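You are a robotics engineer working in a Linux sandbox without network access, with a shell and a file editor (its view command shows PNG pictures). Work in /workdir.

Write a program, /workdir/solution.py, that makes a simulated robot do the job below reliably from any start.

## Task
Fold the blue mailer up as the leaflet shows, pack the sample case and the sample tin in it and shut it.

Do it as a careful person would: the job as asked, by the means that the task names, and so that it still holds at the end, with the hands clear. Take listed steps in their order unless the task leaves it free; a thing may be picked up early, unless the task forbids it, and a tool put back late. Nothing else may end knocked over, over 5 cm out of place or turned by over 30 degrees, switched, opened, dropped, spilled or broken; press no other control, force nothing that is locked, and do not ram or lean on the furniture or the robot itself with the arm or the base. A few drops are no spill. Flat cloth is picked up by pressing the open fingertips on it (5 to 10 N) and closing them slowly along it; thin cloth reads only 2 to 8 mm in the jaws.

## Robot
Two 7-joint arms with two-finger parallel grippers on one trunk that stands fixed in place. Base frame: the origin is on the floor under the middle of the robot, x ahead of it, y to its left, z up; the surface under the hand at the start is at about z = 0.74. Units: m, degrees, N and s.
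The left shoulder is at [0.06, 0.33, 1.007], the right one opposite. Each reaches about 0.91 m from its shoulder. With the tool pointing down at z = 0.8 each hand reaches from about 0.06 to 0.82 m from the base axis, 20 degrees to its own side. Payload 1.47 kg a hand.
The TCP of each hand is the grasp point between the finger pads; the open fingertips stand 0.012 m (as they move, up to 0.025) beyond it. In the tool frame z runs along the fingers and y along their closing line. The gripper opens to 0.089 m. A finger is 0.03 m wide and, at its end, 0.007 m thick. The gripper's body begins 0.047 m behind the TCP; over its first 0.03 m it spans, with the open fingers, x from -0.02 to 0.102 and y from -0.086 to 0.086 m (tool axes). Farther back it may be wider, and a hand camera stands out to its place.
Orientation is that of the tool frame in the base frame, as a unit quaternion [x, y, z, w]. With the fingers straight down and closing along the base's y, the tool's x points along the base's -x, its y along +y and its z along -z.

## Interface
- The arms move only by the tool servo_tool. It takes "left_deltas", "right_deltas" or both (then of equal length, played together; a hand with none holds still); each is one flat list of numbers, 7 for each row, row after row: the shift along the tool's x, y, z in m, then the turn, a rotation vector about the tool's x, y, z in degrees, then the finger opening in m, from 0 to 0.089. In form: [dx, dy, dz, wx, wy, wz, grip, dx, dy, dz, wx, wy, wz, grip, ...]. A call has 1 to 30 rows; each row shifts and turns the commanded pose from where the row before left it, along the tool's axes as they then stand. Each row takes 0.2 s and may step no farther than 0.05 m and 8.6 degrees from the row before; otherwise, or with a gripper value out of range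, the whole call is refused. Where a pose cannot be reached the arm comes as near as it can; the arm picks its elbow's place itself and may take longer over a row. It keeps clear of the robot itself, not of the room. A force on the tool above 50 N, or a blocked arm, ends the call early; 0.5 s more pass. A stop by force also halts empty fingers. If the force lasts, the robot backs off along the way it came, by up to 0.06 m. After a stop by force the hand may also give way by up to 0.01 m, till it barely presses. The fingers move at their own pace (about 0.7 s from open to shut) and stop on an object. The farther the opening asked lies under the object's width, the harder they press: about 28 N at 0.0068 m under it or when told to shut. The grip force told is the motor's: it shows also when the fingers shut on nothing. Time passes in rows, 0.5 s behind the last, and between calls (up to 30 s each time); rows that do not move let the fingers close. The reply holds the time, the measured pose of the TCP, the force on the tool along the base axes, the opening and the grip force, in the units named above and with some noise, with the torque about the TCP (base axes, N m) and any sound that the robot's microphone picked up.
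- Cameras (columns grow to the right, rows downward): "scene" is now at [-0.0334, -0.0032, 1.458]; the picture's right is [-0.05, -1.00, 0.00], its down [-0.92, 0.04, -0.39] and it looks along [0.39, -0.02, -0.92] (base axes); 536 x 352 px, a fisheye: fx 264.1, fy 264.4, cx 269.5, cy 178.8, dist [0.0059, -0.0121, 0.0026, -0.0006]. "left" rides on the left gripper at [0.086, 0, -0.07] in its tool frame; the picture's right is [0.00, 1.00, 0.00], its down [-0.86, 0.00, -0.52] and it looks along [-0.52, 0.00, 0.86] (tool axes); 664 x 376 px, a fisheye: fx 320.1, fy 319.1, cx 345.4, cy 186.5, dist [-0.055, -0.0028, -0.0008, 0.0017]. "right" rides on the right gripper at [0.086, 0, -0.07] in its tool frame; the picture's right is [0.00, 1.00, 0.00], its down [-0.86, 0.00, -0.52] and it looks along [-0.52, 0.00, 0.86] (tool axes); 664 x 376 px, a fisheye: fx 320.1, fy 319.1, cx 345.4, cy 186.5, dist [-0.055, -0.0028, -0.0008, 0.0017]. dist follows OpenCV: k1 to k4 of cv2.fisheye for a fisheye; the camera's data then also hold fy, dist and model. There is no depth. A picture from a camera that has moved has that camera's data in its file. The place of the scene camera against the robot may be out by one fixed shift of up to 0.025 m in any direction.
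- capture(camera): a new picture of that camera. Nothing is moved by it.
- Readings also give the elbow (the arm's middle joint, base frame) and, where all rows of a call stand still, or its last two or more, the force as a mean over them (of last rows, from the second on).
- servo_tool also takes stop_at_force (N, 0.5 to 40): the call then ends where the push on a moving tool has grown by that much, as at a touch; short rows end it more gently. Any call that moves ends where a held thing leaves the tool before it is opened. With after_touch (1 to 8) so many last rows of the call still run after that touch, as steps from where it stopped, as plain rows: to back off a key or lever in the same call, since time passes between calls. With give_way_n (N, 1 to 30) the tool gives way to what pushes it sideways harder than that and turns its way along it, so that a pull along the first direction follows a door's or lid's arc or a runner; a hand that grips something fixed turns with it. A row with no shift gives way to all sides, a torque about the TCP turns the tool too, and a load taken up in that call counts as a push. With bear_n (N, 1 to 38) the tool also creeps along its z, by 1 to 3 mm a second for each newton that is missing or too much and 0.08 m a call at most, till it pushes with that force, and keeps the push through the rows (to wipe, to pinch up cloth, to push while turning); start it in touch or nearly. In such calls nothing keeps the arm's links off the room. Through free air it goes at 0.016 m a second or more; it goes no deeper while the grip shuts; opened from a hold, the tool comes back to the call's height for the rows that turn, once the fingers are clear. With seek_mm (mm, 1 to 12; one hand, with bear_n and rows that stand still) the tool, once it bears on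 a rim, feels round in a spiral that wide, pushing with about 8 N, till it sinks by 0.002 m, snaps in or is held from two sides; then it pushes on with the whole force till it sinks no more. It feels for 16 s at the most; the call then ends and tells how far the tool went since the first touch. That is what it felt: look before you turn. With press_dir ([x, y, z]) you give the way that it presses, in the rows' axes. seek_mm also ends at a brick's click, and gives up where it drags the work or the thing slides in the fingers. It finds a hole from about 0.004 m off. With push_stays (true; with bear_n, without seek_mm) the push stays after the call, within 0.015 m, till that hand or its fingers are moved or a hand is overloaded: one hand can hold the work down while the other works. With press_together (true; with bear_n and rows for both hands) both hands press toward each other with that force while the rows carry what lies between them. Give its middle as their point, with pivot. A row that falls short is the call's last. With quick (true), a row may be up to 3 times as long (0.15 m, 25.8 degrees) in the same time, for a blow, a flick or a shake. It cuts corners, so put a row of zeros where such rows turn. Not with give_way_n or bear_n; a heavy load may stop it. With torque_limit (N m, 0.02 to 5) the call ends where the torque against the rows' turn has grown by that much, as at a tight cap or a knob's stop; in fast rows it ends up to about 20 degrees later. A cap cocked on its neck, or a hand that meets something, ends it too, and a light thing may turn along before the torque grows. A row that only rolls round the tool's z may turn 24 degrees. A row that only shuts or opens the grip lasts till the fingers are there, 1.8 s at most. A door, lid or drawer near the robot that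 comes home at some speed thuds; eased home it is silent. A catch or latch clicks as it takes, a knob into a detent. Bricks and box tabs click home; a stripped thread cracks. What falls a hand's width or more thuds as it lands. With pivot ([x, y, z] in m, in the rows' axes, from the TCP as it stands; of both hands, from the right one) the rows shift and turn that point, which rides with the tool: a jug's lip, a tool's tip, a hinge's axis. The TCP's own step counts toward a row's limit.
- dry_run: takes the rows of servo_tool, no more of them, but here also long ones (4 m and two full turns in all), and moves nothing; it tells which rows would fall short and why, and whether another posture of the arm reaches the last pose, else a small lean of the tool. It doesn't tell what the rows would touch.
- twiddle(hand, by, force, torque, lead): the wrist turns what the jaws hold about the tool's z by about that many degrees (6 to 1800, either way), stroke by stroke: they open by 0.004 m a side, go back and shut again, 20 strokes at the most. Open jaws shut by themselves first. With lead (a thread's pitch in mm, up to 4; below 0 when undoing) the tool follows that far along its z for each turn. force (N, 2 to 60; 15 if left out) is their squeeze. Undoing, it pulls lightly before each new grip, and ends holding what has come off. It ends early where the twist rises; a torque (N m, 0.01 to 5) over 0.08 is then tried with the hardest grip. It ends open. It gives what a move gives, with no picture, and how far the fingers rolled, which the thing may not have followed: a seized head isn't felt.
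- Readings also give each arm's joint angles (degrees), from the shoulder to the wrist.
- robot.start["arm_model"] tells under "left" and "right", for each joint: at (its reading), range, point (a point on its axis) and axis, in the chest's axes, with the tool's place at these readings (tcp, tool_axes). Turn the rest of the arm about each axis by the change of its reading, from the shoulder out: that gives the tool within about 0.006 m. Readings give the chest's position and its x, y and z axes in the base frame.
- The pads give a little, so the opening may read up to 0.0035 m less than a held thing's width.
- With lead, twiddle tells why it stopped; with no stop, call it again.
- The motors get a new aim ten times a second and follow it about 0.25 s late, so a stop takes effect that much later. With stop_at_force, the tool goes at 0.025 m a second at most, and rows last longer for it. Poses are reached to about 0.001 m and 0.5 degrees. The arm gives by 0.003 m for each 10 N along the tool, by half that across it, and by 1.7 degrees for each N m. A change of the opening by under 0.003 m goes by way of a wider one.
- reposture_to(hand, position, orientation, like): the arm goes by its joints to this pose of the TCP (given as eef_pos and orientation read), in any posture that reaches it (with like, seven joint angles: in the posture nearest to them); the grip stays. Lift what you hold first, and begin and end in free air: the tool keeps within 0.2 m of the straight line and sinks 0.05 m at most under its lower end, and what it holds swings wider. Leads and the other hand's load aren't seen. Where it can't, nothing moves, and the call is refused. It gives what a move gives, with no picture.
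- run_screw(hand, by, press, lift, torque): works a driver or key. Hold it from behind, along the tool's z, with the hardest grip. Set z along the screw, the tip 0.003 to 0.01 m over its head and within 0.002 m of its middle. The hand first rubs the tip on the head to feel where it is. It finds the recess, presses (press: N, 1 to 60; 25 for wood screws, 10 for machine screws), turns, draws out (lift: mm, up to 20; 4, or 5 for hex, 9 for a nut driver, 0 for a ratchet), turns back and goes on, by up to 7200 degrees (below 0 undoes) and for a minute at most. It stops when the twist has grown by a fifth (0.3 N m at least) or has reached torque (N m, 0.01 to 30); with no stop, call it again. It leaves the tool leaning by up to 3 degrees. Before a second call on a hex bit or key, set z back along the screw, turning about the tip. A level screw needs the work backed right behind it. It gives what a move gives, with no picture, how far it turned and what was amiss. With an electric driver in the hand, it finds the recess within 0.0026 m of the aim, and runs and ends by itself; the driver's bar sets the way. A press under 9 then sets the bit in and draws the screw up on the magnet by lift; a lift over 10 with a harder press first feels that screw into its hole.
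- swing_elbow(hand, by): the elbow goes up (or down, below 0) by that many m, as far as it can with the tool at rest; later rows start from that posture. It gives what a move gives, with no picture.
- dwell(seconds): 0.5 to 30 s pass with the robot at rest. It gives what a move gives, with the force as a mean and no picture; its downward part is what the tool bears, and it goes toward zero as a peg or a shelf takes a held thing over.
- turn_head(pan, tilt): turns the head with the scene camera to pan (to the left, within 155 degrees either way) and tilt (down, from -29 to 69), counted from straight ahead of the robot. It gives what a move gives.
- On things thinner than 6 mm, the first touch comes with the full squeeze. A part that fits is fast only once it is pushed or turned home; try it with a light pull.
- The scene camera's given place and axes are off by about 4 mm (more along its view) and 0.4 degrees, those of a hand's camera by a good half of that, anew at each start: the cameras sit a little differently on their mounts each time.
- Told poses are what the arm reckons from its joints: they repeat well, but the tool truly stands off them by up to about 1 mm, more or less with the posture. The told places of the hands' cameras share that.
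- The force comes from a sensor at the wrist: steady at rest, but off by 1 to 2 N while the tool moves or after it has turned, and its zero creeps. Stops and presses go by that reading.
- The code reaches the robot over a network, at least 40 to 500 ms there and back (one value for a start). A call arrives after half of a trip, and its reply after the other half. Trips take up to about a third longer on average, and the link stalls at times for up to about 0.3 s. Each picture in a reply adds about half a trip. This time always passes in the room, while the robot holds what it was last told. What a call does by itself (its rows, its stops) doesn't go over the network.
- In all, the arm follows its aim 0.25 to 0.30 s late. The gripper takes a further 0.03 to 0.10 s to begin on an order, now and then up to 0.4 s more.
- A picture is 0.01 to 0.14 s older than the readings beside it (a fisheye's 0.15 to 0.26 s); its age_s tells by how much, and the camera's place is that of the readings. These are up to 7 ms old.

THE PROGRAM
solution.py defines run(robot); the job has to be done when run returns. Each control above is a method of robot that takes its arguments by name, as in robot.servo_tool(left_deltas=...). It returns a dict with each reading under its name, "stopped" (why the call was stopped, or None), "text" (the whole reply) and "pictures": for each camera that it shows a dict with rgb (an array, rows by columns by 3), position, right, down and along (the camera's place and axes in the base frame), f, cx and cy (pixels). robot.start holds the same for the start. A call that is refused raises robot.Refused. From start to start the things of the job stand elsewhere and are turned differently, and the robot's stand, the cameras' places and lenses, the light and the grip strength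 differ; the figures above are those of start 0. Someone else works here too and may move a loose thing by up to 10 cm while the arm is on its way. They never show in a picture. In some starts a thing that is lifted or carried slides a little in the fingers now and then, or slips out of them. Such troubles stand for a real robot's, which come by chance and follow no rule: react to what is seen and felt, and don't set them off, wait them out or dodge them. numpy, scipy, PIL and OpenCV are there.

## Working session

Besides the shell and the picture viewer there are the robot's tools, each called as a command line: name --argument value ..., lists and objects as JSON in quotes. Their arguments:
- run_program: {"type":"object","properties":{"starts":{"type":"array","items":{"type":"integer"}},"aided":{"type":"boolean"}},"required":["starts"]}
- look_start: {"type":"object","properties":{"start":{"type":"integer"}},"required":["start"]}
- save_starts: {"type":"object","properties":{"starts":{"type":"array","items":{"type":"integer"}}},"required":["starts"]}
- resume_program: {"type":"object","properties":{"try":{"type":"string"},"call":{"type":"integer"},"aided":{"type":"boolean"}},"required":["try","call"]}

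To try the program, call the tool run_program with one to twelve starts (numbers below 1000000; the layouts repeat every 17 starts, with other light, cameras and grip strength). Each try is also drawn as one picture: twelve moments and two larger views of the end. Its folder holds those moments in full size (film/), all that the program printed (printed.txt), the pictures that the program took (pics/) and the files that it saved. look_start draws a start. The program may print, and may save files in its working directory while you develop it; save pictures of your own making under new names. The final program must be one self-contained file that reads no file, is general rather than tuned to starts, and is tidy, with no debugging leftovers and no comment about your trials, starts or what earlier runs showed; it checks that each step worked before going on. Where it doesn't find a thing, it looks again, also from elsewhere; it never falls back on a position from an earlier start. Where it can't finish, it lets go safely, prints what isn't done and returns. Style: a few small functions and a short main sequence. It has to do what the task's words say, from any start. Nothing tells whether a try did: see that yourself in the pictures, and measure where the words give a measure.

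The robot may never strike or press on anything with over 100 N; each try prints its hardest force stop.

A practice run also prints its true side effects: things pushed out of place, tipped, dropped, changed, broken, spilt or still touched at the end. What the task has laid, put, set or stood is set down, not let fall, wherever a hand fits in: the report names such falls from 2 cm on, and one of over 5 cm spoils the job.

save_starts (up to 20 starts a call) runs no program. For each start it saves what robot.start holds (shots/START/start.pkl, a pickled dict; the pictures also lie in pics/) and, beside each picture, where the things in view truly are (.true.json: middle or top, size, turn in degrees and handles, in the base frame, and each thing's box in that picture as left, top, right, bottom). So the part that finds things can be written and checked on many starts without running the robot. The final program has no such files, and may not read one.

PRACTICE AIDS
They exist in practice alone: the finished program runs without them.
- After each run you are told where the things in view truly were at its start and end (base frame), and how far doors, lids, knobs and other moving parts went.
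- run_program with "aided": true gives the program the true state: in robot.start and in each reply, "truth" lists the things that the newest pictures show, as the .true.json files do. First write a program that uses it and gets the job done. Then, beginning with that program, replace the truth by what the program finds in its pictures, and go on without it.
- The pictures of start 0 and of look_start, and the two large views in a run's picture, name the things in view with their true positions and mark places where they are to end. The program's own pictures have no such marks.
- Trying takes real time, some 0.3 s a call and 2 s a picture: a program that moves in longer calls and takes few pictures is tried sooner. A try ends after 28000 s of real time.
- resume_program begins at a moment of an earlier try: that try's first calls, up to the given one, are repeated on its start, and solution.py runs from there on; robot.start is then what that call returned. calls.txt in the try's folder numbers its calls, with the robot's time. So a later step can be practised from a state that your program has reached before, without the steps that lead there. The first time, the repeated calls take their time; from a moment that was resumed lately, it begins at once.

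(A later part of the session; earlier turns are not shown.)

```bash
cd /workdir && cat p/motion.py p/job.py p/dev.py
```

```text
"""Fold the blue mailer, pack the sample case and the sample tin in it and shut it.

Lengths are in mm and angles in degrees. In the room's frame u points to the robot's right, v ahead and z up from
the table. The mailer's frame lies in the middle of its base, with v toward the lid.
"""
import re
from contextlib import contextmanager, suppress
from functools import partial

import cv2
import numpy as np
from scipy.optimize import least_squares
from scipy.spatial.transform import Rotation as Rot

HANDS = ("left", "right")
OTHER = {"left": "right", "right": "left"}
SIGN = {"left": -1, "right": 1}
U, V, UP = np.eye(3)
ROOM_AXES = np.array([[0.0, 1, 0], [-1, 0, 0], [0, 0, 1]])
ROOM_ORIGIN = np.array([0, 0, 0.74])
SHOULDER = np.array([330.0, 60, 267])
WIDE = 89


class Failed(Exception):
    """A step could not be finished."""


class Blocked(Failed):
    """A hand did not meet what it was meant to meet."""


class OutOfReach(Blocked):
    """An arm could not follow."""


# ---------------------------------------------------------------- geometry

def sind(a):
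    return np.sin(np.radians(a))


def cosd(a):
    return np.cos(np.radians(a))


def wrap(a, period=360):
    return (a + period / 2) % period - period / 2


def heading(v):
    return np.degrees(np.arctan2(v[1], v[0]))


def toward(a):
    return np.array([cosd(a), sind(a), 0])


def unit(v):
    return np.asarray(v, float) / np.linalg.norm(v)


def turn(axis, angle):
    return cv2.Rodrigues(unit(axis) * np.radians(angle))[0]


def lean(side, angle, camera):
    """Tool axes of a hand that leans toward `side` by `angle`, its camera toward `camera`."""
    z = -unit(side) * sind(angle) - UP * cosd(angle)
    x = unit(camera - (camera @ z) * z)
    return np.column_stack([x, np.cross(z, x), z])


def upright(camera):
    return lean(U, 0, camera)


def tip_length(opening):
    """How far the fingertips stand beyond the TCP."""
    return np.sqrt(55 ** 2 - (opening / 2 - 9) ** 2) - 30


def own(hand, tip, axes, opening):
    """Mirror a pose for the left hand: in a hand's own terms +u is always its own side."""
    flip = np.diag([SIGN[hand], 1, 1])
    return flip @ tip, flip @ axes @ np.diag([1, SIGN[hand], 1]), opening


def pad_at(point, axes, opening):
    """Pose with the tip of the lower finger's pad at `point`."""
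    return point + axes[:, 1] * np.sign(axes[2, 1]) * opening / 2, axes, opening


def touch(point, normal, axes):
    """Pose in which the shut fingers just touch a surface at `point`."""
    x, y, z = normal @ axes
    return point + normal * (15 * abs(x) + max(6.5 * abs(y), 13 * abs(y) + 10 * z)), axes, 0


def on_flap(hinge, flat, folded, radius, angle, axes, gap=0):
    """Pose with the shut fingers on the outside of a flap that has turned from `flat` toward `folded`."""
    normal = flat * sind(angle) - folded * cosd(angle)
    return touch(hinge + radius * (flat * cosd(angle) + folded * sind(angle)) + (1.5 + gap) * normal, normal, axes)


# ---------------------------------------------------------------- moving the hands

class Arms:
    """Moves the hands through poses (fingertip, tool axes, opening), given in their own terms in the work frame."""

    def __init__(self, robot):
        self.robot = robot
        self.read = dict(robot.start)
        self.clicks = 0
        self.no_load = dict.fromkeys(HANDS, np.zeros(3))
        self.aim = {h: (*self.measured(h), min(WIDE, max(0, self.opening(h)))) for h in HANDS}
        self.work_at((0, 0, 0))

    def work_at(self, place):
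        """Put the work frame at a place (u, v, turn) in the room."""
        self.place = np.array(place, float)
        self.origin = ROOM_ORIGIN + ROOM_AXES[:, :2] @ self.place[:2] / 1000
        self.axes = ROOM_AXES @ turn(UP, place[2])

    @contextmanager
    def frame(self, place):
        """Work in another frame for a while."""
        before = self.place
        self.work_at(place)
        try:
            yield
        finally:
            self.work_at(before)

    def call(self, name, **arguments):
        reply = getattr(self.robot, name)(**arguments)
        self.clicks += str(reply.get("heard")).count("click")
        self.read.update(reply)
        return reply

    def measured(self, hand):
        return np.array(self.read[hand + "_eef_pos"]), Rot.from_quat(self.read[hand + "_orientation"]).as_matrix()

    def opening(self, hand):
        return self.read[hand + "_opening"] * 1000

    def holds_item(self, hand):
        return self.opening(hand) > max(40, self.aim[hand][2] + 5)

    def force(self, hand):
        return self.axes.T @ (self.read[hand + "_force"] - self.no_load[hand]) * [SIGN[hand], 1, 1]

    def to_base(self, hand, pose):
        tip, axes, opening = own(hand, *pose)
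        return self.origin + self.axes @ (tip - axes[:, 2] * tip_length(opening)) / 1000, self.axes @ axes, opening

    def from_base(self, hand, tcp, axes, opening):
        tip = (tcp - self.origin) * 1000 + axes[:, 2] * tip_length(opening)
        return own(hand, self.axes.T @ tip, self.axes.T @ axes, opening)

    def pose(self, hand):
        """The commanded pose."""
        return self.from_base(hand, *self.aim[hand])

    def tip(self, hand):
        """The measured fingertip."""
        return self.from_base(hand, *self.measured(hand), self.opening(hand))[0]

    def attitude(self, hand, tip, axes):
        """Lean (two numbers) and roll of the tool, the roll unwrapped round the middle of the wrist's range."""
        across = np.cross(-UP, axes[:, 2]) + 1e-12
        angle = np.degrees(np.arctan2(np.linalg.norm(across), -axes[2, 2]))
        u, v, yaw = self.place * [SIGN[hand], 1, SIGN[hand]]
        away = heading(turn(UP, yaw) @ tip + [u, v, 0] - SHOULDER) - yaw
        return np.array([*unit(across)[:2] * angle, away + wrap(heading(turn(across, -angle) @ axes[:, 0]) - away)])

    def plan(self, hand, way, step):
        """Cut a way into rows. A waypoint is a whole pose (a tuple) or only a new fingertip."""
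        last, rows = self.pose(hand), []
        for point in way:
            pose = point if isinstance(point, tuple) else (point, *last[1:])
            a, b = (np.r_[p[0], self.attitude(hand, *p[:2]), p[2]] for p in (last, pose))
            need = np.linalg.norm((b - a)[:3]) / step, np.linalg.norm((b - a)[3:6]) / 6.8, abs(b - a)[6] / 23, 1
            for c in np.linspace(a, b, int(np.ceil(max(need))) + 1)[1:]:
                axes = Rot.from_rotvec([c[3], c[4], 0], degrees=True).as_matrix() @ upright(toward(c[5]))
                rows.append(self.to_base(hand, (c[:3], axes, c[6])))
            last = pose
        return rows

    def deltas(self, hand, rows):
        out = []
        for (p, r, _), (q, s, opening) in zip([self.aim[hand]] + rows, rows):
            out += [*r.T @ (q - p), *Rot.from_matrix(r.T @ s).as_rotvec(degrees=True), np.clip(opening, 0, WIDE) / 1000]
        return [float(x) for x in out]

    def play(self, plans, carrying=False, **options):
        """Send the rows. Returns whether they ended at a touch that was asked for.

        A call also ends when card springs off a finger or jolts the hand at rest. Unless a hand is carrying
        something, the rows then go on.
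        """
        while any(plans.values()):
            count = max(map(len, plans.values()))
            plans = {h: rows + rows[-1:] * (count - len(rows)) for h, rows in plans.items()}
            rows = {h + "_deltas": self.deltas(h, rows[:30]) for h, rows in plans.items()}
            stopped = self.call("servo_tool", **rows, **options)["stopped"]
            self.aim.update({h: rows[:30][-1] for h, rows in plans.items()})
            if not stopped and "out of reach" in self.read["text"]:
                self.take_stock(plans)
                raise OutOfReach("a pose is out of reach")
            if not stopped:
                plans = {h: rows[30:] for h, rows in plans.items()}
                continue
            meant = dict(self.aim)
            self.take_stock(HANDS)
            if "as was asked" in stopped:
                return True
            jolted = any(f"({h} hand)" in stopped for h in HANDS if h not in plans)
            if carrying or not (jolted or "held thing" in stopped):
                raise Blocked(stopped)
            for h in HANDS:
                rest = plans[h][int(re.search(r"row (\d+)", stopped)[1]) - 1:] if h in plans else [meant[h]]
                plans[h] = self.plan(h, [self.from_base(h, *rest[0])], 3) + rest[1:]
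        return False

    def take_stock(self, hands):
        """After a call has ended early, the rows go on from where the hands have come to rest."""
        self.wait(0.5)
        self.aim.update({h: (*self.measured(h), self.aim[h][2]) for h in hands})

    def go(self, hand, *way, step=40, **options):
        return self.play({hand: self.plan(hand, way, step)}, **options)

    def hover(self, hand, *way, step=30):
        """Go to a pose in free air and zero the hand's force there, since its offset depends on the posture."""
        self.go(hand, *way, step=step)
        self.no_load[hand] = np.array(self.read[hand + "_force"])

    def go_each(self, ways, step=40, **options):
        return self.play({h: self.plan(h, way, step) for h, way in ways.items()}, **options)

    def go_both(self, *way, step=40, **options):
        return self.go_each({h: way for h in HANDS}, step, **options)

    def wait(self, seconds):
        self.call("dwell", seconds=seconds)

    def insist(self, hand, limit=26):
        """Make up for the arm's give, so that a loaded fingertip gets as low as it was sent."""
        goal = self.pose(hand)[0][2]
        for _ in range(4):
            lag = self.tip(hand)[2] - goal
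            if lag < 1 or np.linalg.norm(self.force(hand)) > limit:
                break
            self.go(hand, self.pose(hand)[0] - lag * UP, step=4)

    def press(self, hand, newtons=24, slant=0, depth=22):
        """Lower the hand till it presses down with about this force, slanting inward by `slant`."""
        floor = self.pose(hand)[0][2] - depth
        for _ in range(12):
            excess = self.force(hand) - newtons * (UP * cosd(slant) + U * sind(slant))
            if abs(excess[2]) < 2.5 and np.linalg.norm(excess) < 5 or self.pose(hand)[0][2] < floor:
                break
            self.go(hand, self.pose(hand)[0] + np.clip(excess / [2.5, 2.5, 3.5], -5, 5), step=2.5)
        if self.force(hand)[2] < newtons / 2:
            raise Blocked("the hand found nothing to press on")

    def forward(self, hand, joints):
        model = self.read["arm_model"][hand]
        axes, origin = np.eye(3), np.array(self.read["chest position"])
        for point, axis, angle in zip(np.array(model["point"]), model["axis"], joints - model["at"]):
            joint = turn(axis, angle)
            origin, axes = origin + axes @ (point - joint @ point), axes @ joint
        return axes @ model["tcp"] + origin, axes @ np.transpose(model["tool_axes"])

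    def elbow_up(self, hand, tip, axes):
        """Go to a pose in the posture with the elbow up and the joints near the middle of their ranges."""
        tcp, axes, opening = self.to_base(hand, (tip, axes, self.aim[hand][2]))
        neutral = np.array([30.0, 20, 0, 100, 0, 50, 0])

        def miss(joints):
            p, r = self.forward(hand, joints)
            return np.r_[p - tcp, 0.3 * Rot.from_matrix(axes.T @ r).as_rotvec(),
                         1e-4 * np.radians(joints - neutral) * [3, 3, 20, 3, 10, 3, 1]]

        posture = least_squares(miss, neutral, max_nfev=40).x
        if abs(posture - self.read[hand + "_joint angles"]).max() > 10:
            self.call("reposture_to", hand=hand, position=tcp.tolist(), like=posture.tolist(),
                      orientation=Rot.from_matrix(axes).as_quat().tolist())
            self.aim[hand] = (*self.measured(hand), opening)


# ---------------------------------------------------------------- the steps
# Each step makes one attempt, looks, and returns whether it worked. Later attempts bend a crease further.

PACKING = {"case": (31, 0, -90), "tin": (-36, 2, -135)}


def find_mailer(arms, eyes, attempt):
    with arms.frame(ROOM):
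        with suppress(OutOfReach):
            arms.go_both([420, 440, 300])
        for hand in HANDS:
            arms.elbow_up(hand, [420, 400, 230], upright(V))
    eyes.survey()
    eyes.look()
    return True


def clear_away(arms, eyes, attempt, name):
    """Move a sample out to the side, if it lies where the hands need room."""
    def clear(place):
        return abs(place[0]) > eyes.far_side[HANDS[int(place[0] > 0)]] - 30 and place[1] < 660
    place = eyes.find(name)
    if clear(place):
        return True
    put_aside(arms, eyes, pick_up(arms, eyes, name, place))
    return clear(eyes.find(name))


def lay_at_edge(arms, eyes, attempt):
    """Slide the blank square, its lid away and its front wall jutting out over the table's edge."""
    goal = np.array([0, eyes.table_edge + 85, 0])
    for _ in range(8):
        if np.all(abs(np.r_[arms.place[:2] - goal[:2], wrap(arms.place[2])]) < [30, 7, 3]):
            return True
        grip, place = plan_slide(arms.place, goal, eyes)
        slide(arms, eyes, grip, place)
        arms.work_at(place)
        eyes.look()
    return False


def loosen_wings(arms, eyes, attempt):
    lift_wings(arms)
    eyes.look({"left wing": 15, "right wing": 15})
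    return eyes.angles["right wing"] > 9


def fold_back_wall(arms, eyes, attempt):
    pin_base(arms, "left", 0, -28, 18, 50)
    eyes.confirm()
    if eyes.angles["back"] < 65:
        raise_back_wall(arms)
    crease_back_wall(arms, 157 + 2 * attempt)
    eyes.look({"back": 90, "lid": -35, "left back ear": -33, "right back ear": -33})
    return eyes.angles["back"] > 85


def fold_front_wall(arms, eyes, attempt):
    pin_base(arms, "left", 45, 27, 8, 50)
    eyes.confirm()
    crease_front_wall(arms, 153 + 3 * attempt)
    eyes.look({"front": 92, "left front ear": -33, "right front ear": -33})
    return eyes.angles["front"] > 85


def slide_from_edge(arms, eyes, attempt):
    goal = np.array([0, max(min(530, eyes.leaflet - 230), eyes.table_edge + 85), 0])
    if goal[1] > arms.place[1] + 15:
        slide(arms, eyes, END_GRIP, goal)
        arms.work_at(goal)
        eyes.look()
    return goal[1] < arms.place[1] + 15


def fold_ear(arms, eyes, attempt, hand, wall):
    pin_base(arms, OTHER[hand], 55)
    eyes.confirm()
    fold_flap_in(arms, hand, np.array([90, 54 if wall == "back" else -54, 24]), 32, 50, 159 + 4 * attempt)
    eyes.look({f"{hand} {wall} ear": 90, wall: 90})
    return eyes.angles[f"{hand} {wall} ear"] > 75 and eyes.angles[wall] > 86 - 2 * attempt


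def raise_side(arms, eyes, attempt, hand):
    pin_base(arms, OTHER[hand], 55)
    eyes.confirm()
    lift_side(arms, hand)
    eyes.look({hand + " outer": 40, hand + " inner": 20})
    return eyes.angles[hand + " outer"] > 25


def lock_side(arms, eyes, attempt, hand):
    """Roll a side wall over the ears till its two tabs click into their slots."""
    if eyes.angles[OTHER[hand] + " outer"] > 80:
        pin_side(arms, OTHER[hand], 90, 0, 6)
    else:
        pin_base(arms, OTHER[hand], 63)
    eyes.confirm()
    clicks = arms.clicks
    if roll_side(arms, hand):
        for v in (10, -20, 30):
            seat_tabs(arms, hand, v)
            if arms.clicks >= clicks + 2:
                break
    bend = 90 if arms.clicks > clicks else 55
    eyes.look({f"{hand} {part}": 90 if "ear" in part else bend for part in ("outer", "top", "inner", "front ear", "back ear")})
    return arms.clicks > clicks and eyes.angles[hand + " outer"] > 80


def fold_wing(arms, eyes, attempt, hand):
    pin_base(arms, OTHER[hand], 20, -18, 8)
    eyes.confirm()
    stand_lid_up(arms, hand, eyes.angles["lid"])
    fold_flap_in(arms, hand, np.array([82.2, 54, 102]), 35, 50, 169 + 3 * attempt, 10)
    eyes.look({hand + " wing": 95, "lid": -5})
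    return eyes.angles[hand + " wing"] > 88


def fold_tuck(arms, eyes, attempt):
    pin_side(arms, "left", 90, -36, 8)
    eyes.confirm()
    if eyes.angles["lid"] < -22:
        stand_lid_up(arms, "right", eyes.angles["lid"])
    crease_tuck(arms, "right")
    eyes.look({"tuck": 58, "lid": -35})
    return eyes.angles["tuck"] > 30 and eyes.angles["lid"] < -15


def pack(arms, eyes, attempt, name):
    def inside(place):
        return np.all(abs(turn(UP, -arms.place[2])[:2, :2] @ (place - arms.place)[:2]) < [70, 40])
    place = eyes.find(name)
    if inside(place):
        return True
    hand = pick_up(arms, eyes, name, place)
    tip, axes, opening = arms.pose(hand)
    if opening < 50 and abs(axes[2, 0]) < sind(3) and tip[0] > 220:
        put_in_box(arms, eyes, hand, *PACKING[name])
    else:
        put_aside(arms, eyes, hand)
    eyes.look()
    return inside(eyes.find(name))


def half_shut(arms, eyes, attempt):
    pin_side(arms, "left", 104, 0, 23)
    eyes.confirm()
    lower_lid(arms, "right")
    eyes.look({"lid": 38, "tuck": 60})
    return eyes.angles["lid"] > 28


def tuck_in(arms, eyes, attempt):
    if eyes.angles["lid"] < 70:
        pin_side(arms, "left", 104, 0, 23)
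        eyes.confirm()
        tuck_lid_in(arms, "right", eyes.angles["lid"])
        eyes.look({"lid": 90, "tuck": 90})
    return eyes.angles["lid"] >= 70


def shut(arms, eyes, attempt):
    level = press_lid_home(arms, "right")
    eyes.look({"lid": 92})
    return level and eyes.angles["lid"] > 80


SIDES = ("right", "left")
STEPS = [("find the mailer", find_mailer),
         *[(f"move the {name} out of the way", partial(clear_away, name=name)) for name in PACKING],
         ("lay the blank square", lay_at_edge),
         ("lift the lid's wings", loosen_wings),
         ("fold up the back wall", fold_back_wall),
         ("fold up the front wall", fold_front_wall),
         ("slide the mailer back from the table's edge", slide_from_edge),
         *[(f"fold in the {h} {w} ear", partial(fold_ear, hand=h, wall=w)) for h in SIDES for w in ("front", "back")],
         *[(f"raise the {h} side wall", partial(raise_side, hand=h)) for h in HANDS],
         *[(f"lock the {h} side wall", partial(lock_side, hand=h)) for h in SIDES],
         *[(f"fold in the {h} wing", partial(fold_wing, hand=h)) for h in HANDS],
         ("fold the tuck flap", fold_tuck),
         *[(f"pack the {name}", partial(pack, name=name)) for name in PACKING],
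         ("lower the lid", half_shut),
         ("tuck the flap in", tuck_in),
         ("press the lid shut", shut)]


def see_through(step, arms, eyes):
    why = "it did not come out right"
    for attempt in (0, 1, 2, 2, 2):
        try:
            if step(arms, eyes, attempt):
                return
        except Blocked as trouble:
            why = trouble
            empty_hands(arms, eyes)
            eyes.look()
    raise Failed(why)


def empty_hands(arms, eyes):
    """Set down a sample, and let go of card."""
    for hand in HANDS:
        with suppress(Blocked):
            if arms.holds_item(hand):
                put_aside(arms, eyes, hand)
            elif 1.5 < arms.opening(hand) < 25:
                set_jaws(arms, hand, 35)


def run(robot):
    arms = Arms(robot)
    eyes = Eyes(arms)
    for index, (what, step) in enumerate(STEPS):
        try:
            see_through(step, arms, eyes)
        except (Failed, robot.Refused) as why:
            with suppress(Failed, robot.Refused):
                empty_hands(arms, eyes)
                stand_back(arms)
            print(f"Could not {what}: {why}. Not done: {'; '.join(what for what, _ in STEPS[index:])}.")
            return
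    print("The mailer is folded, packed and shut.")


# ---------------------------------------------------------------- DEV
import pickle, os, sys, time, traceback
np.set_printoptions(precision=1, suppress=True, linewidth=200)
def log(*a):
    with open('log.txt', 'a') as f: f.write(' '.join(str(x) for x in a) + '\n')
F = lambda v, p=0: ','.join('%.*f' % (p, x) for x in v)
NCALL = [0]; SEEN = {}; LOOKS = []; OVERRIDE = False
TN = {'back': 'back wall', 'front': 'front wall', 'lid': 'lid', 'tuck': 'tuck flap'}
for h in HANDS: TN.update({h + ' back ear': h + ' back ear', h + ' front ear': h + ' front ear', h + ' wing': h + ' lid wing', h + ' outer': h + ' outer wall', h + ' top': h + ' wall top', h + ' inner': h + ' inner wall'})
AB = lambda n: ''.join(w[0] for w in n.split()) if ' ' in n else n
def truth(a): return {t['name'].replace('blue mailer ', ''): t for t in a.read.get('truth', [])}
def true_place(a):
    T = truth(a); m = T['blue mailer']; A = [(0, 0)]; B = [m['centre'][:2]]
    for n, uv in {'front wall': (0, -54), 'back wall': (0, 54), 'right outer wall': (93.2, 0), 'left outer wall': (-93.2, 0), 'lid': (0, 117.1), 'tuck flap': (0, 221.7),
                  'right wall top': (156.3, 0), 'left wall top': (-156.3, 0), 'right inner wall': (163.2, 0), 'left inner wall': (-163.2, 0)}.items():
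        if n in T and T[n]['pivot'][2] < 0.7445: A.append(uv); B.append(T[n]['pivot'][:2])
    A = np.array(A) @ [1, 1j] / 1000; B = np.array(B) @ [1, 1j]
    t = np.angle(np.sum((B - B.mean()) * np.conj(A - A.mean())) + 0.003 * np.exp(1j * np.radians(m['yaw'])))
    o = B.mean() - A.mean() * np.exp(1j * t)
    return np.array([-o.imag * 1000, o.real * 1000, wrap(np.degrees(t) + 90)])
def off(a, p=None):
    d = true_place(a) - (a.place if p is None else p); d[2] = wrap(d[2]); return d
_call = Arms.call
def _logged(self, name, **k):
    r = _call(self, name, **k); NCALL[0] += 1
    st = [f for f in traceback.extract_stack() if f.name not in ('_logged', 'play', 'go', 'go_each', 'go_both', 'wait', '<listcomp>', 'move')]
    s = ''; T = truth(self)
    for n, t in TN.items():
        if t in T and abs(T[t]['now'] - SEEN.get(n, 0)) > 1.5: SEEN[n] = T[t]['now']; s += ' %s=%.0f' % (AB(n), SEEN[n])
    if 'blue mailer' in T and self.place[1]: s = F(off(self)) + (' tilt%d' % T['blue mailer']['tilt'] if T['blue mailer']['tilt'] else '') + s
    if st[-1].name != 'capture' or '=' in s:
        log('  %s:%d #%d t%.0f' % (st[-1].name, st[-1].lineno, NCALL[0], self.read['clock']), *['%s %s F%s g%.0f' % (h[0].upper(), F(self.tip(h)), F(self.force(h)), self.opening(h)) for h in HANDS if self.tip(h)[2] < 200], '|', s, r.get('heard') or '')
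    if r.get('stopped') and 'as was asked' not in r['stopped']: log('!', NCALL[0], st[-1].name, r['stopped'][:90])
    for l in r['text'].split('\n'):
        if not l.startswith(('left_', 'right_', 'clock', 'chest', 'head', 'taken', 'heard', 'stop')) and 'allow a turn' not in l: log('|', NCALL[0], st[-1].name, l[:160])
    for h in HANDS:
        q = np.array(self.read[h + '_joint angles'])
        if h + '_deltas' in k and np.minimum(q - [-175, -116, -175, -3, -175, -95, -175], [175, 118, 175, 181, 175, 178, 175] - q).min() < 6: log('JOINTS', NCALL[0], st[-1].name, h, q.round())
    return r
Arms.call = _logged
_fit = Eyes.fit
def _fitted(self, views, place, expected):
    t0 = time.process_time(); bad, x = _fit(self, views, place, expected); a = self.arms; T = truth(a); tx = None
    s = ' '.join('%s=%.0f' % (AB(n), v) for n, v in zip(PANELS, x[3:]) if n in expected or abs(v - self.angles[n]) > 5)
    if 'blue mailer' in T:
        tx = np.r_[x[:3] + off(a, x[:3]), [T[TN[n]]['now'] if TN[n] in T else SEEN.get(n, 0) for n in PANELS]]
        s += ' ERR ' + F((x - tx)[:3], 1) + ' ' + ' '.join('%s%+.0f' % (AB(n), e) for n, e in zip(PANELS, (x - tx)[3:]) if abs(e) > 3.5)
    log('LOOK #%d %s bad%.3f %.0fs' % (NCALL[0], F(x[:3]), bad, time.process_time() - t0), s)
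    LOOKS.append(dict(call=NCALL[0], pics=[(v.camera, dict(v.picture, rgb=cv2.imencode('.png', v.picture['rgb'])[1])) for v in views], mounts=self.mounts, place=place, angles=dict(self.angles), expected=expected, depth=(self.table_edge, self.leaflet), x=x, true=tx))
    pickle.dump(LOOKS[-1], open('look%03d.pkl' % NCALL[0], 'wb'))
    if OVERRIDE and tx is not None and (bad >= .04 or abs(x - tx)[:3].max() > 3 or any(abs(e) > 8 for n, e in zip(PANELS, (x - tx)[3:]) if n in expected)):
        log('OVERRIDE'); return 0, tx
    return bad, x
Eyes.fit = _fitted
_match = match_item
def match_item(view, name):
    r = _match(view, name); log('  match', name, view.camera, '%.2f' % r[0], F(r[1:])); return r
def _step(i, what, step):
    def go(arms, eyes, attempt):
        log('STEP', i, what, attempt, '#%d t%.0f' % (NCALL[0], arms.read['clock']))
        if attempt == 0: open('state.txt', 'a').write(repr((i, NCALL[0], arms.place.tolist(), {k: float(v) for k, v in eyes.angles.items()}, {k: v.tolist() for k, v in eyes.mounts.items()}, float(eyes.table_edge or 0), float(eyes.leaflet or 0), {k: float(v) for k, v in (eyes.far_side or {}).items()})) + '\n')
        TRIES[i] = TRIES.get(i, -1) + 1
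        if TRIES[i] > MAXTRY or i >= STOP: raise Failed('dev stop')
        try: return step(arms, eyes, attempt)
        except Exception as e: log('EXC', repr(e)[:150]); raise
    return what[:0] + str(i), go
STEPS = [_step(i, *s) for i, s in enumerate(STEPS)]
MAXTRY = 3; STOP = 99; TRIES = {}
def resume(state):
    global STEPS
    STEPS = STEPS[state[0]:]; init = Eyes.__init__; NCALL[0] = state[1]
    def again(self, arms):
        init(self, arms); arms.work_at(state[2]); self.angles = state[3]; self.mounts = {k: np.array(v) for k, v in state[4].items()}; self.table_edge, self.leaflet, self.far_side = (*state[5:], dict(left=430, right=480))[:3]; SEEN.update(state[3])
    Eyes.__init__ = again
```

```bash
cd /workdir && cat p/see.py
```

```text
# ---------------------------------------------------------------- the mailer's shape

def mirrored(half):
    return half + [(-u, v) for u, v in half[::-1]]


def panel_tree():
    """Each panel's parent, its hinge (way out and distance from the middle) and its outline in the flat blank."""
    tree = {"back": ("base", V, 54, mirrored([(90, 54), (90, 117.1)])),
            "front": ("base", -V, 54, mirrored([(90, -54), (90, -117), (11, -117), (5, -107)])),
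            "lid": ("back", V, 117.1, mirrored([(82.2, 117.1), (82.2, 221.7)])),
            "tuck": ("lid", V, 221.7, mirrored([(77.6, 221.7), (77.6, 259), (71, 272), (58, 278)]))}
    ear = [(90, 56.5), (139.5, 56.5), (139.5, 99), (115, 113), (90, 115)]
    wing = [(82.2, 118), (100, 123), (119, 139), (135.6, 162), (135.6, 195.5), (82.2, 214)]
    for side, sign in SIGN.items():
        for name, parent, distance, outline in (
                ("back ear", "back", 90, ear),
                ("front ear", "front", 90, [(u, -v) for u, v in ear]),
                ("wing", "lid", 82.2, wing),
                ("outer", "base", 93.2, [(93.2, -55.5), (156.3, -55.5), (156.3, 55.5), (93.2, 55.5)]),
                ("top", side + " outer", 156.3, [(156.3, -51), (163.2, -51), (163.2, 51), (156.3, 51)]),
                ("inner", side + " top", 163.2, [(163.2, -51), (224.3, -48.3), (224.3, 48.3), (163.2, 51)])):
            tree[side + " " + name] = (parent, sign * U, distance, [(sign * u, v) for u, v in outline])
    return tree


PANELS = panel_tree()
LOCKED = {name: 90 for name in PANELS if not name.endswith(("lid", "tuck", "wing"))}
BASE = mirrored([(93.2, -54), (93.2, 54)])


def card_faces(place, angles):
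    """The corners (in the room) and the normal of each panel, with the hinges at these angles."""
    frames = {"base": (turn(UP, place[2]), np.array([*place[:2], 1.5]), BASE)}
    for (name, (parent, out, distance, outline)), angle in zip(PANELS.items(), angles):
        axes, origin, _ = frames[parent]
        folded = axes @ turn([out[1], -out[0], 0], angle)
        frames[name] = (folded, origin + (axes - folded) @ out * distance, outline)
    return [(origin + outline @ axes.T[:2], axes[:, 2]) for axes, origin, outline in frames.values()]


def card_points(place, angles):
    """Points along all the panels' edges."""
    return np.vstack([np.linspace(corners, np.roll(corners, 1, axis=0), 12).reshape(-1, 3)
                      for corners, _ in card_faces(place, angles)])


# ---------------------------------------------------------------- pictures

WOOD = np.array([170, 130, 80])
CAMERAS = (*HANDS, "scene")


class View:
    """A picture, and its camera's place in the room as corrected by `mount` (a shift and a turn)."""

    def __init__(self, camera, picture, mount):
        self.camera, self.picture = camera, picture
        told = ROOM_AXES.T @ np.column_stack([picture[key] for key in ("right", "down", "along")])
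        self.position = ROOM_AXES.T @ (picture["position"] - ROOM_ORIGIN) * 1000 + told @ mount[:3]
        self.axes = told @ mount_turn(mount)

    def flatten(self, middle, z, pixel=1.25, size=512):
        """Resample the picture onto a level square and sort its colours."""
        self.z, self.pixel, self.corner = z, pixel, np.array(middle[:2]) - pixel * (size - 1) / 2
        u, v = np.meshgrid(*(self.corner[:, None] + pixel * np.arange(size)))
        rays = (np.dstack([u, v, np.full_like(u, z)]) - self.position) @ self.axes
        radius = np.hypot(rays[..., 0], rays[..., 1]) + 1e-9
        angle = np.arctan2(radius, rays[..., 2])
        lens = self.picture
        scale = angle * np.polyval([*lens["dist"][::-1], 1], angle ** 2) / radius
        pixels = rays[..., :2] * scale[..., None] * [lens["f"], lens["fy"]] + [lens["cx"], lens["cy"]]
        self.sort_colours(cv2.remap(np.float32(lens["rgb"]), np.float32(pixels), None, cv2.INTER_LINEAR))
        return self

    def sort_colours(self, rgb):
        self.rgb = balanced(rgb)
        red, green, blue = cv2.split(self.rgb)
        tint = (blue - red) / (blue + red + 12)
        self.green = green - np.maximum(red, blue) > 0.1 * green + 2
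        self.blue = np.clip(0.55 + tint / 0.35, 0, 1) * ~self.green
        self.wood = (tint < -0.2) & (red > 40) & ~self.green
        self.pale = ((tint < 0.07) & ~self.green) * np.clip(3.5 + tint / 0.07, 0, 1) * np.clip(red / 52, 0, 1)
        self.floor = (tint < -0.07) & (42 < red) & (red < 130)
        self.known = closed(self.wood | (self.blue == 1))

    def keep_between(self, near, far):
        """Trust only what is seen against this stretch of the table, or against the floor just in front of it."""
        v = self.corner[1] + self.pixel * np.arange(len(self.known))
        on_table = v + (v - self.position[1]) * self.z / (self.position[2] - self.z)
        self.known[on_table < near] = closed(self.floor | self.wood | (self.blue == 1))[on_table < near]
        self.known[(on_table < near - 100) | (on_table > far)] = 0

    def outline(self, faces, mount):
        """The card as it would show in the square, if the camera were off by a further `mount`."""
        image = np.zeros(self.blue.shape, np.float32)
        position, back = self.position + self.axes @ mount[:3], self.axes @ mount_turn(mount) @ self.axes.T
        for corners, normal in faces:
            rays = (corners - position + normal * np.copysign(1.5, normal @ (position - corners[0]))) @ back
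            points = self.position[:2] + rays[:, :2] * (self.z - self.position[2]) / np.minimum(rays[:, 2:], -10)
            cv2.fillPoly(image, [np.int32((points - self.corner) / self.pixel * 16)], 1, shift=4)
        return (image + cv2.erode(image, cv2.getStructuringElement(cv2.MORPH_CROSS, (3, 3)))) / 2

    def misfit(self, faces, mount, cells):
        """Where the card should show and doesn't, or the reverse, summed up in cells. The robot counts for neither."""
        difference = (self.outline(faces, mount) - self.blue) * self.known
        weight = len(difference) / cells * (0.4 if self.camera == "scene" else 1)
        return weight * cv2.resize(difference, (cells, cells), interpolation=cv2.INTER_AREA).ravel()

    def unexplained(self, faces):
        card = self.outline(faces, np.zeros(6))
        wrong = np.uint8(abs(card - self.blue) * self.known > 0.7)
        return cv2.morphologyEx(wrong, cv2.MORPH_OPEN, np.ones((8, 8))).sum() / (card.sum() + 1)


def balanced(rgb):
    """Even out a camera's exposure and cast by the table's colour. A washed-out picture gets its contrast back."""
    margin = len(rgb) // 4
    low, _, high = np.percentile(np.sort(rgb[margin:-margin:3, margin:-margin:3]), 60, axis=(0, 1))
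    if low > 135 and high > 248:
        return 200 * (rgb / 255) ** np.float32(min(8, 0.9 / np.log(256 / low)))
    warm = (rgb[..., 0] > 1.4 * rgb[..., 2]) & (rgb[..., 0] > max(high / 3, 15))
    return rgb * np.float32(WOOD / np.median(rgb[warm], axis=0)) if warm.mean() > 0.03 else rgb


def closed(mask):
    return np.float32(cv2.morphologyEx(np.uint8(mask), cv2.MORPH_CLOSE, np.ones((7, 7))))


def mount_turn(mount):
    """The turn of a camera on its mount, given in tenths of a degree."""
    return cv2.Rodrigues(np.radians(mount[3:] / 10))[0]


def settle(misfit, guess, doubt):
    """Gauss-Newton from coarse to fine. `doubt` tells how far each number may be from its guess."""
    free, x = np.flatnonzero(doubt), np.array(guess, float)
    for cells, step in ((16, 5), (32, 2.5), (64, 1.5)):
        for _ in range(6):
            slopes = np.array([misfit(x + d, cells) - misfit(x - d, cells) for d in np.eye(len(x))[free] * step]) / 2 / step
            prior = (step / doubt[free]) ** 2
            change = np.linalg.solve(slopes @ slopes.T + np.diag(prior), slopes @ misfit(x, cells) + prior * (x - guess)[free])
            x[free] -= np.clip(change, -3 * step, 3 * step)
            if abs(change).max() < step / 8:
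                break
    return x


def best_match(scores):
    """Of score maps by angle, the highest score with its pixel and angle."""
    return max((cv2.minMaxLoc(score)[1::2] + (angle,) for angle, score in scores.items()))


def match_item(view, name):
    """Score, place and turn of the best match for an item's top: a pale label in a green rim, or a pale disc."""
    across, along = np.mgrid[-46:46.1:view.pixel, -46:46.1:view.pixel]

    def share(colour, part):
        return cv2.filter2D(np.float32(colour), -1, np.float32(part / part.sum()))

    if name == "tin":
        radius = np.hypot(across, along)
        scores = {0: share(view.pale, radius < 26) * share(view.wood | (view.blue > 0.75), abs(radius - 30) < 4)}
    else:
        scores = {}
        for angle in range(0, 180, 3):
            x, y = along * cosd(angle) + across * sind(angle), across * cosd(angle) - along * sind(angle)
            out = np.maximum(abs(x) - 28.5, abs(y) - 16)
            scores[angle] = share(view.pale + 0.7 * view.green, out < 0) * share(view.green, abs(out - 3) < 3)
    score, pixel, angle = best_match(scores)
    return score, *(view.corner + np.array(pixel) * view.pixel), angle


def free_table(scene):
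    """Where the table begins, how far ahead it is free (up to the leaflet), and its left and right ends."""
    view = scene.flatten((0, 650), 0, 2, 600)
    middle = slice(160, 440)
    lit = view.wood & (view.rgb[..., 0] > 100) | (view.blue == 1)
    first = 75 + np.argmax(lit[75:, middle].mean(axis=1) > 0.7)
    ends = np.flatnonzero(lit[first + 5:first + 40].mean(axis=0) > 0.5)[[0, -1]]
    pale = cv2.morphologyEx(np.uint8(view.pale[first + 195:, middle]), cv2.MORPH_OPEN, np.ones((5, 5)))
    patches = cv2.connectedComponentsWithStats(pale)[2][1:]
    last = first + 195 + min(patches[patches[:, cv2.CC_STAT_AREA] > 2500, cv2.CC_STAT_TOP], default=55)
    return *view.corner[1] + view.pixel * np.array([first, last]), view.corner[0] + view.pixel * ends


def search_card(scene, angles, turns):
    """Rough place of the mailer, wherever it lies."""
    view = scene.flatten((0, 560), 3, 4, 255)
    evidence = np.float32(view.blue == 1) - view.wood
    scores = {a: cv2.filter2D(evidence, -1, view.outline(card_faces((0, 560, a), angles), np.zeros(6)),
                              borderType=cv2.BORDER_CONSTANT) for a in turns}
    _, pixel, angle = best_match(scores)
    return np.array([*view.corner + np.array(pixel) * view.pixel, angle])


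class Eyes:
    """Finds the things. Keeps the mailer's hinge angles, and keeps the arms' work frame on the mailer."""

    def __init__(self, arms):
        self.arms = arms
        self.mounts = dict.fromkeys(CAMERAS, np.zeros(6))
        self.angles = dict.fromkeys(PANELS, 0.0)
        self.table_edge = self.leaflet = self.far_side = None

    def capture(self, *cameras):
        self.arms.wait(0.5)
        return [View(c, self.arms.call("capture", camera=c)["pictures"][c], self.mounts[c]) for c in cameras]

    def survey(self):
        """Find the table and the flat blank. The blank's known outline also shows how the cameras sit."""
        arms = self.arms
        arms.call("turn_head", pan=0, tilt=52)
        views = self.capture("scene")
        arms.work_at(search_card(views[0], self.angles.values(), range(-180, 180, 5)))
        for pose in (SECOND_LOOK, LOOK):
            stand_back(arms, pose)
            views += self.capture(*HANDS)
        for view in views:
            view.flatten(middle_of(arms.place), 3)

        def misfit(x, cells):
            faces, mounts = card_faces(x[:3], self.angles.values()), dict(zip(CAMERAS, x[3:].reshape(3, 6)))
            return np.concatenate([view.misfit(faces, mounts[view.camera], cells) for view in views])

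        x = settle(misfit, np.r_[arms.place, np.zeros(18)], np.r_[30, 30, 5, [2, 2, 3, 3, 3, 3] * 2, 15, 15, 15, 4, 4, 4])
        arms.work_at(x[:3])
        self.mounts = {c: self.mounts[c] + change for c, change in zip(CAMERAS, x[3:].reshape(3, 6))}
        self.table_edge, self.leaflet, ends = free_table(View("scene", views[0].picture, self.mounts["scene"]))
        self.far_side = dict(zip(HANDS, np.clip(abs(ends) - 70, 400, 480)))

    def fit(self, views, place, expected):
        """The place and angles that fit the views best, and the share of the card that they leave unexplained."""
        for view in views:
            view.flatten(middle_of(place), 30).keep_between(self.table_edge, self.leaflet)

        def misfit(x, cells):
            faces = card_faces(x[:3], x[3:])
            return np.concatenate([view.misfit(faces, np.zeros(6), cells) for view in views])

        def cost(x):
            return np.sum(misfit(x, 32) ** 2)

        fixed = LOCKED if all(self.angles[hand + " inner"] > 80 for hand in HANDS) else {}
        doubt = np.array([10, 10, 5] + [20 if name in (*expected, "lid") else 3 * (name not in fixed) for name in PANELS])
        guess = np.r_[place, list({**self.angles, **fixed, **expected}.values())]
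        x = settle(misfit, guess, doubt)
        for i in np.flatnonzero(doubt == 20):
            other = min((np.r_[x[:i], a, x[i + 1:]] for a in range(-45, 121, 15)), key=cost)
            if abs(other[i] - x[i]) > 15 and cost(other) < cost(x) - 50:
                x = settle(misfit, other, doubt)
        return np.mean([view.unexplained(card_faces(x[:3], x[3:])) for view in views]), x

    def look(self, expected=()):
        """Take the hands clear and measure the mailer. `expected` holds the angles that should have changed."""
        arms, expected = self.arms, dict(expected)
        for pose, limit in ((LOOK, 0.045), (SECOND_LOOK, 0.06), (LOOK, 0.08)):
            stand_back(arms, pose)
            views = self.capture(*CAMERAS)
            unexplained, x = self.fit(views, arms.place, expected)
            if unexplained < limit:
                arms.work_at(x[:3])
                self.angles = dict(zip(PANELS, x[3:]))
                return views
            arms.work_at(search_card(views[-1], {**self.angles, **expected}.values(), arms.place[2] + np.arange(-60, 61, 5)))
        raise Failed("the mailer can't be made out")

    def confirm(self):
        """Make sure that nobody has moved the mailer since the last look."""
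        view = self.capture("scene")[0].flatten(middle_of(self.arms.place), 30)
        view.keep_between(self.table_edge, self.leaflet)
        if view.unexplained(card_faces(self.arms.place, self.angles.values())) > 0.1:
            raise Blocked("the mailer has moved")

    def spot(self, name, views, middle=(0, 600), pixel=2, size=600):
        """An item's place and turn in the room, or None if the views don't show it."""
        score, *place = max(match_item(view.flatten(middle, 18, pixel, size), name) for view in views)
        return np.array(place) if score > (0.3 if name == "case" else 0.6) else None

    def find(self, name):
        for shift in ((0, 0, 0), (120, 150, 0), (120, -150, 0), (-130, 0, 20)):
            stand_back(self.arms, (LOOK[0] + shift, *LOOK[1:]))
            place = self.spot(name, self.capture(*HANDS))
            if place is not None:
                return place
        raise Failed(f"the sample {name} can't be found")
```

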